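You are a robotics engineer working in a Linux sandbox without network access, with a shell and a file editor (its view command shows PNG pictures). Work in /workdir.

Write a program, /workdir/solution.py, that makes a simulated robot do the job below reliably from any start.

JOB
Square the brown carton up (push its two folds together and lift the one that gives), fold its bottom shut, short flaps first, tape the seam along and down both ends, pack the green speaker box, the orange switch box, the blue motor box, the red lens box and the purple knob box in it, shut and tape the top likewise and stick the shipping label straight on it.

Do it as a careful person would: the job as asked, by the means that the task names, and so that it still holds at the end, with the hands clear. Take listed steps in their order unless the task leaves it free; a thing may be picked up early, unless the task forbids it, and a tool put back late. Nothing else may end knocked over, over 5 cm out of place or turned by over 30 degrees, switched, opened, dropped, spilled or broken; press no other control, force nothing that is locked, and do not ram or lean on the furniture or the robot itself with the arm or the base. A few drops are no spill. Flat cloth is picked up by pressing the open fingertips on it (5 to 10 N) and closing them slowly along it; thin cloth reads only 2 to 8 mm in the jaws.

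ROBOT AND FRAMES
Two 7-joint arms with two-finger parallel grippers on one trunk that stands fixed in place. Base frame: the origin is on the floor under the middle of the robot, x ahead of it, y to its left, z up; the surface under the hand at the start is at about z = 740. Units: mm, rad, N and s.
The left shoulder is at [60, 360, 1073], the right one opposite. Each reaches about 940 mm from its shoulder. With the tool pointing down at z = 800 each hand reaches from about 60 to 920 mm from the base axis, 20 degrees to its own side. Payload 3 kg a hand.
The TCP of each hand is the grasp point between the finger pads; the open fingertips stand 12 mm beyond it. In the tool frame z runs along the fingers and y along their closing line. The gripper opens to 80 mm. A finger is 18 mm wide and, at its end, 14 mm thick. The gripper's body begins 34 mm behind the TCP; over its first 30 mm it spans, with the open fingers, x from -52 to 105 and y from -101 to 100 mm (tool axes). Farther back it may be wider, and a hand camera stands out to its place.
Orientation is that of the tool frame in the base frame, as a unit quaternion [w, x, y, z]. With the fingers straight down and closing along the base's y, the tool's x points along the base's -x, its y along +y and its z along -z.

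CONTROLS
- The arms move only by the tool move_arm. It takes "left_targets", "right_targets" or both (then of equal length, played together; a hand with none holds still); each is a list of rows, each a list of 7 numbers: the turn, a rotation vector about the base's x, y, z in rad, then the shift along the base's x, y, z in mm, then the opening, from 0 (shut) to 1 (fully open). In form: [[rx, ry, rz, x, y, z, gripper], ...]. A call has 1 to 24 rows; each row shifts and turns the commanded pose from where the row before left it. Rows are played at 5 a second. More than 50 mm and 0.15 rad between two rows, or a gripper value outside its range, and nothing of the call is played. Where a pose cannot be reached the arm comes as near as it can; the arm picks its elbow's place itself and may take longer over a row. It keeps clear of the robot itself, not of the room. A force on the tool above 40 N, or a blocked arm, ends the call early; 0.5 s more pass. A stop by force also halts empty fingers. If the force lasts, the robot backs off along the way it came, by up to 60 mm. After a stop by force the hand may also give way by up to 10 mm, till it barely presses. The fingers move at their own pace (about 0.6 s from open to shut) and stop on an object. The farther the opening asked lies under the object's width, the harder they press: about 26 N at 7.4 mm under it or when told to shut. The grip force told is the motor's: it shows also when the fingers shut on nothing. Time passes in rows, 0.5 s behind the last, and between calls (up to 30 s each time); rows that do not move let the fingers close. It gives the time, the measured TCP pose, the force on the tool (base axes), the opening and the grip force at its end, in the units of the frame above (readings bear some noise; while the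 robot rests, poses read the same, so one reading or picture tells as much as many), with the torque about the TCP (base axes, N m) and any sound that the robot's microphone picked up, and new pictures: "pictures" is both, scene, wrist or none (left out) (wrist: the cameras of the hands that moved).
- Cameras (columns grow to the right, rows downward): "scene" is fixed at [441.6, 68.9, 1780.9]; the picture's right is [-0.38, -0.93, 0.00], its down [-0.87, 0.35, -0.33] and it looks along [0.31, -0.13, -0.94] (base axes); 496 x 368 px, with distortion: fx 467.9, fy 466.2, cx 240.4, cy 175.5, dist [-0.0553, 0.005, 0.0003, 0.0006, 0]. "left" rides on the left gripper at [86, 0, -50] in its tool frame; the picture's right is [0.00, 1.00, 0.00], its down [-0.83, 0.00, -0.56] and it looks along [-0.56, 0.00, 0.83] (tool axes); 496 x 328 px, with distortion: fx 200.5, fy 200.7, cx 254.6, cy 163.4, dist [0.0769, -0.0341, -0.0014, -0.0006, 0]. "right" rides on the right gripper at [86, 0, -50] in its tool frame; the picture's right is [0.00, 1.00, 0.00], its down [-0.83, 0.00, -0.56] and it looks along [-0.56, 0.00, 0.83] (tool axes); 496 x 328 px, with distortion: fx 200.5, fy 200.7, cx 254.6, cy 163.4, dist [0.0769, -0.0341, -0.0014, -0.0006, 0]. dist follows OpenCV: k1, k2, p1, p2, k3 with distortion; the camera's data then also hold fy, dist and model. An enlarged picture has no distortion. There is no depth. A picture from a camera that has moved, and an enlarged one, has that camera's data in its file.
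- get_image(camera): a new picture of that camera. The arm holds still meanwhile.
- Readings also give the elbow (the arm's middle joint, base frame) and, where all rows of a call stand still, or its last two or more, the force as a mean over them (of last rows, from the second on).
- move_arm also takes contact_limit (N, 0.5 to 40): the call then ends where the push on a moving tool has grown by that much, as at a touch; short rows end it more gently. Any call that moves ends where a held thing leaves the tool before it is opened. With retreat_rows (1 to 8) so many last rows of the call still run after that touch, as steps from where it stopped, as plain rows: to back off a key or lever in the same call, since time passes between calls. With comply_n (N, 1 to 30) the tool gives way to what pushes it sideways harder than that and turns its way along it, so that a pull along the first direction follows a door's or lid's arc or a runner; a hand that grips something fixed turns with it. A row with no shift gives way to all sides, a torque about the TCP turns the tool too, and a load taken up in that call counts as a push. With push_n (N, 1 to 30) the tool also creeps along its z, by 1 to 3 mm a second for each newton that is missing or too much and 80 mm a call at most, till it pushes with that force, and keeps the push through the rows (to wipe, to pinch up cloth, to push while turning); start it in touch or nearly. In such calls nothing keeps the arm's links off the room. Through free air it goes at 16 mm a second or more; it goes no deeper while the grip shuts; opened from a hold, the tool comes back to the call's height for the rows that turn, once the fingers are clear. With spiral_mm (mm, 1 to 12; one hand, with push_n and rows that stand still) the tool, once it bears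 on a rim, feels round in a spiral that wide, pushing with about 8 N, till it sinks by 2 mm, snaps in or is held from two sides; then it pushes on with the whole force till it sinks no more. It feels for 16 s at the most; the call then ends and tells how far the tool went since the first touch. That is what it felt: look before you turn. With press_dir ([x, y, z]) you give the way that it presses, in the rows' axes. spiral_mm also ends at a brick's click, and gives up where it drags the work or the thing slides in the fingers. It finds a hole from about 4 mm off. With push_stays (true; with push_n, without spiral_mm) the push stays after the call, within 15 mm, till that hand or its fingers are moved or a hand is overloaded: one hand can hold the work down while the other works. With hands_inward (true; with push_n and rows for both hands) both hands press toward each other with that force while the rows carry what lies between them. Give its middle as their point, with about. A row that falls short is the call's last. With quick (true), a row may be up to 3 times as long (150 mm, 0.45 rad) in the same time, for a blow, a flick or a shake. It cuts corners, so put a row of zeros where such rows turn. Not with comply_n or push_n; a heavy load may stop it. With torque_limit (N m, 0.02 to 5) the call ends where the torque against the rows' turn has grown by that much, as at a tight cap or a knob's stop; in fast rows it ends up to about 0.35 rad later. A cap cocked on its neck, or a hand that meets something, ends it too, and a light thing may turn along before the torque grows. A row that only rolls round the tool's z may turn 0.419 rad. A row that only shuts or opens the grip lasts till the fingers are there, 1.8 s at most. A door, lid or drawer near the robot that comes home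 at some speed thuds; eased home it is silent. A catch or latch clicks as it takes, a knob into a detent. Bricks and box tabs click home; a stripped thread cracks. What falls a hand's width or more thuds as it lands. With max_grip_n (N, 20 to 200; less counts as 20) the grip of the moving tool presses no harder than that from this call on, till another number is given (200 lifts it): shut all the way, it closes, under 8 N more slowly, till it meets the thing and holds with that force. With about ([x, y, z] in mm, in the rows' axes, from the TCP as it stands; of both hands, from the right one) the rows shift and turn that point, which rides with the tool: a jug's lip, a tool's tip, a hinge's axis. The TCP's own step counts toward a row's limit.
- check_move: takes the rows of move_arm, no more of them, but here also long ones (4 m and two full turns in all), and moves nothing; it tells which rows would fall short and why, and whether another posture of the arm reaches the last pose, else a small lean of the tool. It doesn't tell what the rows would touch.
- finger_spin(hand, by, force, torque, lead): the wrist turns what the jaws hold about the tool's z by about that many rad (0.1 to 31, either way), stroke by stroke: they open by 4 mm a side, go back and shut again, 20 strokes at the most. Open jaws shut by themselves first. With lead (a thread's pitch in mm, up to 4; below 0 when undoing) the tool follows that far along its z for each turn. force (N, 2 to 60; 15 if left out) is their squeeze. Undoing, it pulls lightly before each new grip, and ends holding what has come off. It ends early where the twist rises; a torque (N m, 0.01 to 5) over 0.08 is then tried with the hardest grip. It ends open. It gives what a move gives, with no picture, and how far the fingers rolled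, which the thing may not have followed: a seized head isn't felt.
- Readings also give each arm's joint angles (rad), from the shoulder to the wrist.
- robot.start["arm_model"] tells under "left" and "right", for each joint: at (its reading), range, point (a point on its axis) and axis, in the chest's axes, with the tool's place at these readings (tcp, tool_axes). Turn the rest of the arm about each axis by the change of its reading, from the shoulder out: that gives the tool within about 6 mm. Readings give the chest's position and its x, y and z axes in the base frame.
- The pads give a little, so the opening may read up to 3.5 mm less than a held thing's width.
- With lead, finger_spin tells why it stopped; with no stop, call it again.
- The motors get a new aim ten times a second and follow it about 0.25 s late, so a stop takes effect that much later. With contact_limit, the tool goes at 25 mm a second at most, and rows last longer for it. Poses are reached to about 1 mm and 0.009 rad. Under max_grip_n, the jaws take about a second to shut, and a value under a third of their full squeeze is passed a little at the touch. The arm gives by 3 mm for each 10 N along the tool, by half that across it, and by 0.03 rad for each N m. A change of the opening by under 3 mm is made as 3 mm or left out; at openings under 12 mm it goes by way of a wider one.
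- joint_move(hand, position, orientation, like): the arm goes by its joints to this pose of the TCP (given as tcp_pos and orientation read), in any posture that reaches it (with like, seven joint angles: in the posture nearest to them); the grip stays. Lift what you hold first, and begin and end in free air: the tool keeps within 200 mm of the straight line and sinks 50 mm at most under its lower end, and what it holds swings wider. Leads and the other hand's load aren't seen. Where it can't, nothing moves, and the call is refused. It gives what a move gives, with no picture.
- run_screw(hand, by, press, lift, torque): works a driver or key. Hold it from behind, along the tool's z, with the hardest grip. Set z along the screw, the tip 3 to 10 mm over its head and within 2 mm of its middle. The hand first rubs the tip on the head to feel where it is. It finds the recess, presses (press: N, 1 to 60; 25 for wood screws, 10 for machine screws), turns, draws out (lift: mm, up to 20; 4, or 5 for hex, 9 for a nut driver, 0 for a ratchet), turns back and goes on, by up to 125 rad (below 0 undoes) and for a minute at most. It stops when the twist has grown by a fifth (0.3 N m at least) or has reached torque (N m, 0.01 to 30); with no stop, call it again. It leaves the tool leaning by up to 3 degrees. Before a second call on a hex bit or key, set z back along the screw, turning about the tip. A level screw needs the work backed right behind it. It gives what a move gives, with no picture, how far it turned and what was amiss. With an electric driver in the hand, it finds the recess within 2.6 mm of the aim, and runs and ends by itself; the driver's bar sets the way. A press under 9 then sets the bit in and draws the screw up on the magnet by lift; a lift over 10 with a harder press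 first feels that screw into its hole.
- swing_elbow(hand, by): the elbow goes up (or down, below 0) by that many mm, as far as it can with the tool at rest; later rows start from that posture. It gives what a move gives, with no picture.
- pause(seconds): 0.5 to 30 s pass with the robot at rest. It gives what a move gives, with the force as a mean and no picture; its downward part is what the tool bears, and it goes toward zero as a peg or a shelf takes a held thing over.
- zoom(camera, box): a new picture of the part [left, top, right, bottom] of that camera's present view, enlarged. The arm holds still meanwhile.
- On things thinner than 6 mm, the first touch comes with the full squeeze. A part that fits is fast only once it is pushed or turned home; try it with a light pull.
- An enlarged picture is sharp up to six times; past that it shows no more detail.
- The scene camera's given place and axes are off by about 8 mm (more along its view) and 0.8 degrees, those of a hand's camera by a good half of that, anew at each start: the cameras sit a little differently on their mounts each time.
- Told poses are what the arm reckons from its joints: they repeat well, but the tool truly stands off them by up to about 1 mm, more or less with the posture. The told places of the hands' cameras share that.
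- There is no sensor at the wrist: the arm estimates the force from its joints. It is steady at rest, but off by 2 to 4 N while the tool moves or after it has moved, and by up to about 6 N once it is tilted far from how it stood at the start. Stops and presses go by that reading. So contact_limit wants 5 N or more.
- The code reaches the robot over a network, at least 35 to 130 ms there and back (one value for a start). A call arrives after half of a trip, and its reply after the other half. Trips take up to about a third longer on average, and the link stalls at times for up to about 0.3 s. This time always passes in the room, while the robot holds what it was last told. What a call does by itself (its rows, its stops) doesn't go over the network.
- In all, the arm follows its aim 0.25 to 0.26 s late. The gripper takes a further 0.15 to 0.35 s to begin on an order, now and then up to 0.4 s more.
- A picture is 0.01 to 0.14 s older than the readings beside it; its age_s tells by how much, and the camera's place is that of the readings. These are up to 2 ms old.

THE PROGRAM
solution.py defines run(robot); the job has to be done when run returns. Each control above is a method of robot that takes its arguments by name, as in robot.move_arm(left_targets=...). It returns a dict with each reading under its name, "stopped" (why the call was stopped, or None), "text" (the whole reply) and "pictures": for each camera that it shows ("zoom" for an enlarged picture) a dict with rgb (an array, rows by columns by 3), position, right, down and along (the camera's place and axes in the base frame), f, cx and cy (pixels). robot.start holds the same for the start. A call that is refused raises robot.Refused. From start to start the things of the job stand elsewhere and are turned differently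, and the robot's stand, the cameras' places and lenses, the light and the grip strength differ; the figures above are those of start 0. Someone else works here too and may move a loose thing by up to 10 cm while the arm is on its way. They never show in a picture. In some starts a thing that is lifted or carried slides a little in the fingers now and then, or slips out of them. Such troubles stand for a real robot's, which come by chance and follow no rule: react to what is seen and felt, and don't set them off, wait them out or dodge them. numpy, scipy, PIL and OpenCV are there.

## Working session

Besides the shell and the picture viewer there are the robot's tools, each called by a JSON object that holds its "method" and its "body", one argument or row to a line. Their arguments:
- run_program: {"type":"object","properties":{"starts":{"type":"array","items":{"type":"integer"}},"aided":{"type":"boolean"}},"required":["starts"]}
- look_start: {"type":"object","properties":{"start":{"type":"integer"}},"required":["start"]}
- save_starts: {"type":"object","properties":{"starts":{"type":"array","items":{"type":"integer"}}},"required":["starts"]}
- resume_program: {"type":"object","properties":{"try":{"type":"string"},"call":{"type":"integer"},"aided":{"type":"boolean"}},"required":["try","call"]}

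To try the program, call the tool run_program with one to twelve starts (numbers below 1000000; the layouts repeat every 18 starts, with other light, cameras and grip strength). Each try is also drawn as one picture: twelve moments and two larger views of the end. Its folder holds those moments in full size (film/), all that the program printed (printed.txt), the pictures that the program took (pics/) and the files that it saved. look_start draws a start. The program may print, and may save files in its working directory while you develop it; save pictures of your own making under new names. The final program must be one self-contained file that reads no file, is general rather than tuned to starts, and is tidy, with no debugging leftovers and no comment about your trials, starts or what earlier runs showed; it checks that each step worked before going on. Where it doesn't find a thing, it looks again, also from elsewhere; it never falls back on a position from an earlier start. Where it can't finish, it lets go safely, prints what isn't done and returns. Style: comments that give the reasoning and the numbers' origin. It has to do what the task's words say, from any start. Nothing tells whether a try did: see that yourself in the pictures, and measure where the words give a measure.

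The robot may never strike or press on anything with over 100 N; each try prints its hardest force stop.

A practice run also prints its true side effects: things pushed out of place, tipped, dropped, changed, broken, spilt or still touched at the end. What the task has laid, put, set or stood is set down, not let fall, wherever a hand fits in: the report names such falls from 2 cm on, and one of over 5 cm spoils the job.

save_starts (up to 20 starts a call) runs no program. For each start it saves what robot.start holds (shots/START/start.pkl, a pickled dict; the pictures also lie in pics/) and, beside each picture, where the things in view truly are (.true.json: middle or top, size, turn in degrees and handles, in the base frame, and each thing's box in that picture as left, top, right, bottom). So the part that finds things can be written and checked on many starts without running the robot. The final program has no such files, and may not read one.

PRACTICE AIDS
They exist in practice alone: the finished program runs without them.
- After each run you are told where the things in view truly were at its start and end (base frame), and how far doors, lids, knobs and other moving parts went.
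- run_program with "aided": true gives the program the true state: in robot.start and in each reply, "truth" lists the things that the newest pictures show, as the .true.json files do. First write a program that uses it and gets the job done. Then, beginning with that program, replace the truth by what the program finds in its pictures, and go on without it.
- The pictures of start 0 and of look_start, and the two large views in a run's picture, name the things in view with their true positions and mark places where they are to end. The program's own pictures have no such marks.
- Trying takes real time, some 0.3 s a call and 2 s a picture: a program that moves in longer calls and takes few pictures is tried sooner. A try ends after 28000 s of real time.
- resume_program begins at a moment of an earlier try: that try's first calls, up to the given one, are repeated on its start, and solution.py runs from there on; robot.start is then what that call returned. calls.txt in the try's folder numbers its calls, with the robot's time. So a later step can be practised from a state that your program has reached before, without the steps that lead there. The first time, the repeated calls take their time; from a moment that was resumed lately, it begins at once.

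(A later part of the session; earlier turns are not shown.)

```bash
cd /workdir && ls && wc -l src/*.py && cat src/c_carton.py
```

```text
__pycache__
dev
pics
runs
shots
solution.py
src
start0
tmp
   254 src/a_core.py
   271 src/b_eyes.py
   356 src/c_carton.py
   319 src/d_tape.py
   264 src/e_boxes.py
    93 src/f_label.py
   443 src/g_job.py
    19 src/h_run.py
  2019 total


# ---------------------------------------------------------------- the carton: its shape, and finding it

# The carton's measures. Its hinges lie on the inner faces; heights count from the walls' middle.
HALF_LONG, HALF_WIDE, BOARD = 110.0, 75.0, 3.5
OUTER_LENGTH, OUTER_WIDTH = vec(-1, 1) * (HALF_LONG + BOARD), vec(-1, 1) * (HALF_WIDE + BOARD)
SHORT_HINGE, LONG_HINGE, FLAP = 46.0, 50.5, 76.0
SHUT_END, OPEN_END = LONG_HINGE + BOARD, LONG_HINGE + FLAP   # how far an end reaches, flaps shut and flaps straight
# The seam points 115 degrees to the left during the work: with the seam square to the robot,
# the right wrist would pass through its straight posture as it tapes.
SEAM = 115.0
STANDING, SHUT = (0, 0, 0, 0), (90, 90, 90, 90)   # flap angles: left, right, far, near


class Carton:
    """The standing carton's own frame: along the seam to the left, across it to the far side, and up."""

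    def __init__(self, centre, seam, foot, flaps=SHUT):
        self.centre, self.seam, self.foot, self.flaps = level(centre), seam, foot, flaps
        self.along, self.far = heading(seam), heading(seam - 90)

    def at(self, along, far, up):
        """foot is how far the lower end stands out from the walls' middle."""
        return self.centre + self.along * along + self.far * far + EZ * (TABLE + self.foot + up)

    def short_flap(self, hand):
        """Hinge and outward direction of the upper short flap on that hand's side."""
        return self.at(HALF_LONG * SIDE[hand], 0, SHORT_HINGE), self.along * SIDE[hand]

    def long_flap(self, hand):
        """The same for the long flap that the hand works: the far one is the left hand's."""
        return self.at(0, HALF_WIDE * SIDE[hand], LONG_HINGE), self.far * SIDE[hand]

    def parts(self):
        """The corners of the body and of each upper flap."""
        body = vec(*[self.at(*corner) for corner in block(OUTER_LENGTH, OUTER_WIDTH, (-self.foot, LONG_HINGE))])
        hinges = [self.short_flap(hand) + (HALF_WIDE,) for hand in HANDS]
        hinges += [self.long_flap(hand) + (HALF_LONG,) for hand in HANDS]
        return [body] + [vec(*[on_flap(hinge, out, angle, radius, off) + np.cross(EZ, out) * side
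                               for radius, off, side in block((0, FLAP), (0, BOARD), (3 - half, half - 3))])
                         for (hinge, out, half), angle in zip(hinges, self.flaps)]


def on_flap(hinge, out, angle, radius, off):
    """A point that far from the hinge and off the inner face of a flap. Angle 0 stands, 90 is shut."""
    return hinge + (EZ * cosd(angle) - out * sind(angle)) * radius + (out * cosd(angle) + EZ * sind(angle)) * off


def find_card(views, shape, guess):
    """Fit a shape of the carton (x, y, turn, ...) to the brown in the views, also if it was moved."""
    def on_table(point):
        return 450 < point[0] < 1000 and abs(point[1]) < 450

    guesses, masks, middle = [guess], [], np.vstack(shape(guess)).mean(axis=0)
    for view in views:
        large = [blob for blob in blobs(coloured(view, "brown"), 1500) if on_table(middle_of(view, blob, middle[2]))]
        masks.append(filled(view, large))
        if large:
            shift = middle_of(view, max(large, key=cv2.contourArea), middle[2]) - middle
            guesses += [np.r_[guess[:3] + vec(*shift[:2], twist), guess[3:]] for twist in (0, 25, -25)]
    found, share = best_fit(views, masks, shape, guesses, 0.7)
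    return (found, share) if share and on_table(found) else (guess, 0.0)


def flat_shape(numbers):
    """The flat carton about the middle of the long wall that lies on the table; its x points to the right.
    Its folds lie a long and a short wall apart, at x = -110 and 260, and its upper layer gapes by 2 degrees."""
    return posed([block((-107, 107), (-OPEN_END, OPEN_END), (TABLE, TABLE + 4)),
                  block((-107, 257), (5 - OPEN_END, OPEN_END - 5), (TABLE + 4, TABLE + 7)),
                  block((43, 257), (-OPEN_END, OPEN_END), (TABLE + 9, TABLE + 12.5))], *numbers)


def lying_shape(far_end):
    """The carton on a long wall, an open end toward the robot; the last number is its lean to the left."""
    def shape(numbers):
        tube = block((-OPEN_END + 2, far_end), OUTER_LENGTH, OUTER_WIDTH)
        tube = tube @ vec(EX, EY, EY * sind(numbers[3]) + EZ * cosd(numbers[3]))
        return posed([tube + EZ * (TABLE - tube[:, 2].min())], *numbers[:3])
    return shape


def standing_shape(foot):
    """The standing carton: x, y, the seam's bearing and the angles of the four upper flaps."""
    return lambda numbers: Carton(numbers, numbers[2], foot, np.clip(numbers[3:], -110, 95)).parts()


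# ---------------------------------------------------------------- the carton: handling it

FLAT_PLACE = vec(665, 55, -90)   # x, y and turn at which both arms have room to square the carton up


def slide_flat(arms, flat):
    """Press on the flat carton's walls with both hands and slide it to its place.
    Each hand bears on it 40 mm from a fold with 10 to 20 N; the pads grip card better than the table does."""
    def pose(hand, part, up):
        x, y, yaw = flat + (FLAT_PLACE - flat) * part
        point = vec(x, y, TABLE + 2 * BOARD + up) + heading(yaw) * (75 - 145 * SIDE[hand])
        return placed(point, upright(heading(yaw - 90), -14), vec(5, 0, 12), 0)

    arms.move(**both(pose, (0, 140), (0, 15)))
    arms.move(**both(pose, (0, -3)), step=6); say(arms, 'pressed')
    arms.move(**both(pose, *[(part, -3) for part in np.linspace(0, 1, 18)]), step=15); say(arms, 'slid')
    arms.move(**both(pose, (1, 15), (1, 140)))


def square_up(arms, flat):
    """Push the two folds together, lift the right one and bend the walls on past square.
    The right fold swings about the far edge of the wall on the table, with the short wall as its radius.
    The fingers touch the folds only: pressed anywhere else, the walls stay shut. Angles are the short wall's."""
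    right = heading(flat[2])
    ahead = np.cross(EZ, right)
    down = upright(-ahead)

    def at(u, up):
        return level(flat, TABLE + up) + right * u

    def stopper(inward, up=1.8, swing=0, lean=2):
        # The corner of the shut left fingertips, on the left fold.
        axes = turn(ahead, -lean) @ turn(EZ, -swing) @ down
        return placed(at(inward - HALF_LONG, up) + ahead * 9, axes, vec(-9, -14, 12), 0)

    def lifter(angle, shift=0, less=0, squeeze=0):
        # The edge of the shut right fingertips, on the arc of the fold that rises.
        fold = (2 * HALF_WIDE - less) * vec(cosd(angle), sind(angle))
        fold -= unit(fold + (2 * HALF_LONG, 0)) * squeeze
        return placed(at(HALF_LONG + shift + fold[0], 4.5 + fold[1]), turn(ahead, 10) @ down, vec(0, 14, 12), 0)

    def press(*stops):
        # Each hand is aimed squeeze mm into the card: 2 N for each.
        arms.move(left=[stopper(squeeze, swing=swing, lean=2 * (swing == 0)) for _, squeeze, swing in stops],
                  right=[lifter(angle, squeeze=squeeze) for angle, squeeze, _ in stops])

    arms.move(left=[stopper(-20, 100), stopper(-8, 7), stopper(-2)],
              right=[(lifter(2, 30)[0] + EZ * 90, lifter(2)[1], 0), lifter(4, 8), lifter(2, 2)])
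    press((2, 7, 0), (2, 7, 0))
    press(*[(angle, 9, 0) for angle in (3, 4, 6, 8, 11, 14, 17, 20, 24)]); say(arms, 'sq24', peeked(arms))
    press((24, 3.5, 0), (24, 3.5, 0))
    # The left hand's body would meet the rising wall: it turns its narrow side to it, later leans away.
    press(*[(24, 3.5, swing) for swing in np.linspace(7.5, 90, 12)])
    press(*[(angle, 3, 90) for angle in range(28, 49, 4)]); say(arms, 'sq48', peeked(arms))

    def raised(hand, angle, more=0):
        # The hands near each other as the carton opens, so it slides 140 mm to the right, where the right arm has room.
        shift = np.interp(angle, (48, 52, 72), (0, 50, 140))
        if hand == "right":
            return lifter(angle, shift, np.interp(angle, (48, 70), (3, 1)) + more)
        lean = max(0, angle - 49)
        up = max(2.3 + 20 * sind(lean), 106 * sind(lean) - 61 * cosd(lean) + 5)   # the camera clears the table
        inward = shift + 220 - np.sqrt(220 ** 2 - up ** 2) + np.interp(angle, (48, 90), (2.5, -1.5))
        return stopper(inward, up, 90, lean)

    arms.move(**both(raised, *[(angle,) for angle in (49, 50, 51, *range(52, 85, 4))]), step=15); say(arms, 'sq84', peeked(arms))
    arms.move(**both(raised, (88, 2), (92, 2), (95, 2), (95, 4), (95, 4)), step=15); say(arms, 'sq95', peeked(arms))
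    # The left hand eases off first: let go at once, the walls would spring back and shoot the carton away.
    point = arms.aim["left"][0]
    arms.one("left", *[(point - right * away + EZ * up, None)
                       for away, up in ((4, -2), (8, -3), (8, -3), (15, 5), (60, 70), (120, 220))])
    # The creases spring back by about 48 degrees, so the walls go on to 135 and stay there while the creases set.
    arms.one("right", *[raised("right", angle, 3) for angle in np.linspace(98, 135, 12)]); say(arms, 'sq135', peeked(arms))
    arms.rest(20)
    arms.one("right", *[raised("right", angle, 1 if angle > 100 else -1) for angle in np.linspace(132, 75, 18)])
    arms.shift("right", right * 30 + EZ * 150)


def pinch_card(arms):
    """Shut the left jaws on one layer of card."""
    arms.set_grip("left", 0); say(arms, 'pinched', arms.width('left'))
    if not 1.5 < arms.width("left") < 2 * BOARD:
        raise Trouble("the fingers missed the flap")


def stand_up(arms, lying, foot, spot):
    """Pinch the upper flap of the lying carton 13 mm from its tip, swing it upright and set it on the spot.
    The carton's lowest edge stays 20 mm over the table on the way."""
    middle, yaw = level(lying), lying[2]
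    pinch = vec(-(OPEN_END - 13), HALF_WIDE * sind(lying[3]), HALF_WIDE + BOARD / 2)

    def pose(angle, lift, grip, back=0):
        frame = turn(EZ, yaw + (SEAM - 90 - yaw) * angle / 90) @ turn(EY, angle)
        height = foot * sind(angle) + (HALF_WIDE + BOARD) * cosd(angle) + lift
        centre = middle + (spot - middle) * angle / 90 + EZ * (TABLE + height)
        return centre + frame @ (pinch - EX * back), tool(frame[:, 0], frame[:, 1]), grip

    point, axes, _ = pose(0, 0, 0.5, 50)
    arms.one("left", (point + EZ * 130, turn(axes[:, 0], 45) @ axes, 0.5), (point, axes), pose(0, 0, 0.5))
    pinch_card(arms)
    arms.one("left", pose(0, 10, 0), *[pose(angle, 20, 0) for angle in range(6, 91, 6)])
    arms.one("left", pose(90, 0, 0), step=5); say(arms, 'stood', arms.width('left'))
    arms.set_grip("left", 0.3)
    arms.one("left", pose(90, 90, 0.3))


def carry_by_flap(arms, carton, spot):
    """Take the open carton by its upright far flap and set it on the spot."""
    def pose(part, lift, grip):
        moved = Carton(carton.centre + (spot - carton.centre) * part, carton.seam + (SEAM - carton.seam) * part, carton.foot)
        return moved.at(0, HALF_WIDE + BOARD / 2, OPEN_END - 13 + lift), upright(moved.along), grip

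    arms.one("left", pose(0, 100, 0.6), pose(0, 0, 0.6))
    pinch_card(arms)
    arms.one("left", pose(0, 10, 0), pose(1, 10, 0), pose(1, 0, 0), step=10, swing=0.06)
    arms.set_grip("left", 0.3)
    arms.one("left", pose(1, 90, 0.3))


def turn_carton(arms, carton, first, last, spot):
    """Take the shut carton between the open fingertips of both hands, turn it and bring it to the spot.
    first and last are the bearings of the line between the hands.
    The fingertips press 20 mm under the top, where the shut flaps stiffen the walls."""
    half = HALF_LONG if abs(wrap(first - carton.seam, 180)) < 45 else HALF_WIDE

    def pose(hand, part, gap, height):
        out = heading(first + (last - first) * part) * SIDE[hand]
        point = carton.at(0, 0, SHUT_END + height) + (spot - carton.centre) * part + out * (half + BOARD + gap)
        return placed(point, upright(out, -6), vec(-9, 0, 8), 0.9)

    arms.move(**both(pose, (0, 30, 60), (0, 30, -20)))
    arms.move(**both(pose, (0, -2, -20)), step=8)
    arms.move(**both(pose, *[(part, -2, -20) for part in np.linspace(0, 1, int(abs(last - first) / 6) + 3)]), step=15)
    arms.move(**both(pose, (1, 10, -20)), step=6)
    arms.move(**both(pose, (1, 30, 60)))
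    return Carton(spot, carton.seam + last - first, carton.foot, carton.flaps)


def tip_over(arms, carton):
    """Lay the carton, which stands on its top flaps with the seam across, on its far side.
    Both hands clamp its end walls and roll it, lifted by 14 mm so that the flaps' tips do not scrape."""
    def pose(hand, angle, gap, back=0):
        out, ahead = carton.along * SIDE[hand], turn(carton.along, angle) @ carton.far
        height = OPEN_END * cosd(angle) + (HALF_WIDE + BOARD) * sind(angle) + 14 * min(1, 5 * sind(2 * angle))
        middle = carton.centre + carton.far * angle / 3 + EZ * (TABLE + height)
        point = middle + out * (HALF_LONG + BOARD + gap) - ahead * (HALF_WIDE - 18 + back)
        return placed(point, tool(ahead * cosd(6) - out * sind(6), out), vec(-9, 0, 8), 0.75)

    def above(hand, pitch, far, up):
        axes = tool(turn(carton.along, pitch) @ carton.far, carton.along * SIDE[hand])
        return carton.at(175 * SIDE[hand], far, up), axes, 0.75

    arms.move(**both(above, (90, -50, 135), (45, -70, 95), (0, -80, 35)))
    arms.move(**both(pose, (0, 30)))
    arms.move(**both(pose, (0, -3)), step=8)
    arms.move(**both(pose, *[(angle, -3) for angle in (3, 6, *range(12, 85, 6))]))
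    arms.move(**both(pose, (87, -3), (90, -3)), step=4, contact_limit=12, may_stop=True); say(arms, 'tipped', arms.position('left'))
    arms.move(**both(pose, (90, 10)), step=6)
    arms.move(**both(pose, (90, 30, 100)))


def spread_flaps(arms, carton):
    """Bend the top flaps out, opposite ones together so that the light carton stays.
    A crease keeps about 0.6 of its fold, so they come to rest 55 to 65 degrees out, clear of the packing hand."""
    def pose(hand, pair, angle, up=0, inside=False):
        hinge, out = carton.long_flap(hand) if pair else carton.short_flap(hand)
        pitch = np.interp(angle, (-90, 0), (10, -10) if hand == "left" else (-15, -20)) * pair
        # The fingers go in clear of the flap's tip, which may lean inward; at the long flaps the hands have little room.
        lean = np.clip(carton.flaps[2 * pair + HANDS.index(hand)] - 3, 0, 10 if pair else 25)
        gap = inside * ((6 if pair else 10) + FLAP * sind(lean))
        return placed(on_flap(hinge, out, angle, 56, -6) + EZ * up - out * gap, upright(out, pitch), vec(5, 0, 8), 0)

    for pair, most in ((0, -108), (1, -95)):
        arms.move(**both(pose, (pair, 0, 60, True), (pair, 0, 0, True),
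                         *[(pair, angle) for angle in np.linspace(0, most, 12)]))
        arms.rest(4)
        arms.move(**both(pose, *[(pair, angle) for angle in np.linspace(most, -35, 8)], (pair, -35, 70)))


def pull_aside(arms, carton, way):
    """Hook the right fingertips behind the open carton's right end, 14 mm under its rim, and pull."""
    hinge, out = carton.short_flap("right")

    def pose(gap, up):
        return placed(hinge - out * gap + EZ * up, upright(out, 15), vec(9, 0, 8), 0)

    arms.one("right", pose(12, 110), pose(12, 20))
    arms.one("right", pose(12, -14), pose(0, -14), step=8, contact_limit=15)
    arms.shift("right", way, step=8); say(arms, 'pulled')
    arms.shift("right", -out * 8, step=8)
    arms.shift("right", EZ * 150)


def rising(angle):
    """The way (angle, up, away) of a fingertip that raises a flap from its angle to upright."""
    first = min(angle - 6, -12)
    return [(first, 90, 16), (first, 0, 16), *[(angle,) for angle in np.arange(first, -3, 10)]]


def fold_short_flaps(arms, carton, deepest):
    """Fold both short flaps in past shut and let the creases set. The inner finger of each open hand does it,
    as the two hands' bodies are too wide to meet over the carton."""
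    def pose(hand, angle, up=0, away=0):
        hinge, out = carton.short_flap(hand)
        if angle < 0:
            point = on_flap(hinge, out, angle, FLAP, 0) + out * 2 - EZ * 17
        else:
            point = on_flap(hinge, out, angle, max(44, 58 - angle / 2), 2) - EZ * 14 * min(0, cosd(angle))
        return placed(point + EZ * up + out * away, upright(carton.far * SIDE[hand], 10), vec(0, 54, 12), 1.0)

    arms.move(**both(pose, *rising(min(carton.flaps[:2])), *[(angle,) for angle in np.linspace(0, deepest, 12)]))
    arms.rest(12); say(arms, 'shorts', peeked(arms))
    arms.move(**both(pose, (110,), (90,), (70,), (50,), (50, 70)))


def fold_long_flaps(arms, carton, empty):
    """Fold the long flaps over the short ones. The left hand's flap leads, so that their tips do not meet.
    The empty carton would slide from a push on one side: its flaps go in together. The full one stays, but its
    boxes kept the short flaps from going deep: they stand so high that the right hand has to hold them down first."""
    def hold_shorts(up):
        return placed(carton.at(0, -42, SHORT_HINGE + up), upright(-carton.far, -4), vec(0, 0, 12), 1.0)

    def pose(hand, angle, up=0, away=0):
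        hinge, out = carton.long_flap(hand)
        if angle < 0:
            point = on_flap(hinge, out, angle, FLAP, 0) + out * 6 - EZ * 15
        else:
            point = on_flap(hinge, out, angle, max(52, 60 - angle / 3), 6)
        pitch = np.interp(angle, (-70, 0, 64), (8, -5, -35) if hand == "left" else (0, -5, -35))
        aside = 65 if hand == "left" and not empty else 35
        return placed(point + EZ * up + out * away + carton.along * aside, upright(out, pitch), vec(-5, 0, 8), 0)

    far, near = rising(carton.flaps[2]), rising(carton.flaps[3])
    if empty:
        arms.move(**both(pose, *rising(min(carton.flaps[2:]))))
        lead = np.interp(range(0, 73, 9), (0, 36, 72), (0, 36, 80))
    else:
        arms.move(left=[pose("left", *far[0])], right=[hold_shorts(95)])
        arms.one("right", hold_shorts(45), hold_shorts(-2), step=12); say(arms, 'hold', peeked(arms))
        arms.one("left", *[pose("left", *stop) for stop in far[1:]], *[pose("left", angle) for angle in range(0, 65, 8)])
        arms.one("right", hold_shorts(95), *[pose("right", *stop) for stop in near]); say(arms, 'near', peeked(arms))
        lead = np.interp(range(0, 73, 9), (54, 72), (64, 80))
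    arms.move(left=[pose("left", angle) for angle in lead], right=[pose("right", angle) for angle in range(0, 73, 9)])
    arms.move(left=[pose("left", 84)], right=[pose("right", 86)], step=3)
    arms.rest(10); say(arms, 'longs', peeked(arms))
    arms.move(**both(pose, (70,), (50,), (30,), (30, 60, 20)))


def on_seam(carton, up):
    """The left fingertips on both long flaps at the seam's left end, with the hand out of the gun's way."""
    axes = tool(-carton.along * cosd(40) - EZ * sind(40), EZ)
    return placed(carton.at(85, 0, SHUT_END + up), axes, vec(-9, 0, 10), 0.75)


def hold_seam(arms, carton):
    """Untaped, the long flaps spring up to about 48 degrees; the half open jaws press both of them down.
    They press with 9 N or more, so that the carton does not slide from the gun's push on its end."""
    arms.home("left")
    arms.one("left", on_seam(carton, 160), on_seam(carton, 60))
    free = arms.force("left")[2]
    for up in (-3, -5, -7):
        arms.one("left", on_seam(carton, up), step=8); say(arms, 'held', up, free, peeked(arms))
        if arms.force("left")[2] - free > 9:
            break


def release_seam(arms, carton):
    arms.one("left", on_seam(carton, 20), step=6)
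    arms.one("left", on_seam(carton, 150))
```

```bash
cd /workdir && cat dev/x.py dev/x.sh dev/b.sh dev/final.py
```

```text
def tip2(arms, carton, lift=14, sq=-3):
    def pose(hand, angle, gap, back=0):
        out, ahead = carton.along * SIDE[hand], turn(carton.along, angle) @ carton.far
        height = OPEN_END * cosd(angle) + (HALF_WIDE + BOARD) * sind(angle) + lift * min(1, 5 * sind(2 * angle))
        middle = carton.centre + carton.far * angle / 3 + EZ * (TABLE + height)
        point = middle + out * (HALF_LONG + BOARD + gap) - ahead * (HALF_WIDE - 18 + back)
        return placed(point, tool(ahead * cosd(6) - out * sind(6), out), vec(-9, 0, 8), 0.75)

    def above(hand, pitch, far, up):
        axes = tool(turn(carton.along, pitch) @ carton.far, carton.along * SIDE[hand])
        return carton.at(175 * SIDE[hand], far, up), axes, 0.75
    def rep(a):
        peek(arms)
        A, B = TRUTH['brown carton'], TRUTH['brown carton back wall']
        want = TABLE + OPEN_END * cosd(a) + 78.5 * sind(a) + lift * min(1, 5 * sind(2 * a))
        print('1', a, 'tilt', A['tilt'], true_centre(), 'want z %.0f' % want, 'L', arms.force('left'), np.round(arms.reading['left_torque'], 2), 'R', arms.force('right'), np.round(arms.reading['right_torque'], 2))
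    arms.move(**both(above, (90, -50, 135), (45, -70, 95), (0, -80, 35)))
    arms.move(**both(pose, (0, 30))); rep(0)
    arms.move(**both(pose, (0, sq)), step=8); rep(0)
    for A in ((3, 6), (12, 18), (24, 30), (36, 42), (48, 54, 60), (66, 72)):
        if not arms.move(**both(pose, *[(a, sq) for a in A]), may_stop=True): break
        rep(A[-1])

def run(robot):
    job = Job(robot); arms = job.arms; EYES.append(job.eyes)
    carton = Carton(vec(635.9, -6.5, 0), 92.1, OPEN_END)
    tip2(arms, carton)
    print('end')
#!/bin/bash
cd /workdir; dev/mk.sh src/a_core.py src/b_eyes.py src/c_carton.py src/d_tape.py src/e_boxes.py src/f_label.py src/g_job.py dev/dbg.py ${1:-dev/x.py}
#!/bin/bash
# b.sh "args of drive" -> dev build of solution.py
cd /workdir; printf '\n\ndef run(robot):\n    drive(robot, %s)\n' "$1" > tmp/run.py
dev/mk.sh src/a_core.py src/b_eyes.py src/c_carton.py src/d_tape.py src/e_boxes.py src/f_label.py src/g_job.py dev/dbg.py ${2} tmp/run.py
import re, ast, builtins, sys
s=''.join(open('/workdir/src/%s.py'%f).read() for f in ('a_core','b_eyes','c_carton','d_tape','e_boxes','f_label','g_job','h_run'))
s=re.sub(r'; (say|check)\(.*$','',s,flags=re.M)
s=re.sub(r'^ *(say|note_contrast)\(.*\n','',s,flags=re.M)
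open('/workdir/solution.py','w').write(s)
t=ast.parse(s)
defined=set(dir(builtins)); used={}
for n in ast.walk(t):
    if isinstance(n,(ast.FunctionDef,ast.ClassDef)): defined.add(n.name)
    elif isinstance(n,ast.arg): defined.add(n.arg)
    elif isinstance(n,ast.alias): defined.add((n.asname or n.name).split('.')[0])
    elif isinstance(n,ast.ExceptHandler) and n.name: defined.add(n.name)
    elif isinstance(n,ast.Name):
        if isinstance(n.ctx,ast.Load): used[n.id]=n.lineno
        else: defined.add(n.id)
    elif isinstance(n,ast.Attribute): used.setdefault('.'+n.attr,n.lineno)
print('undefined:',[(k,v) for k,v in used.items() if k[0]!='.' and k not in defined])
print('unused:',[k for k in defined-set(dir(builtins)) if k not in used and '.'+k not in used and not k.startswith('__')])
print(len(s.split('\n')),'lines; longest',max(map(len,s.split('\n'))),'; over 130:',sum(len(l)>130 for l in s.split('\n')))
print('words:',re.findall(r'(?i)\b(?:trials?|tries|starts?|runs?|truth|debug)\b',s))
```

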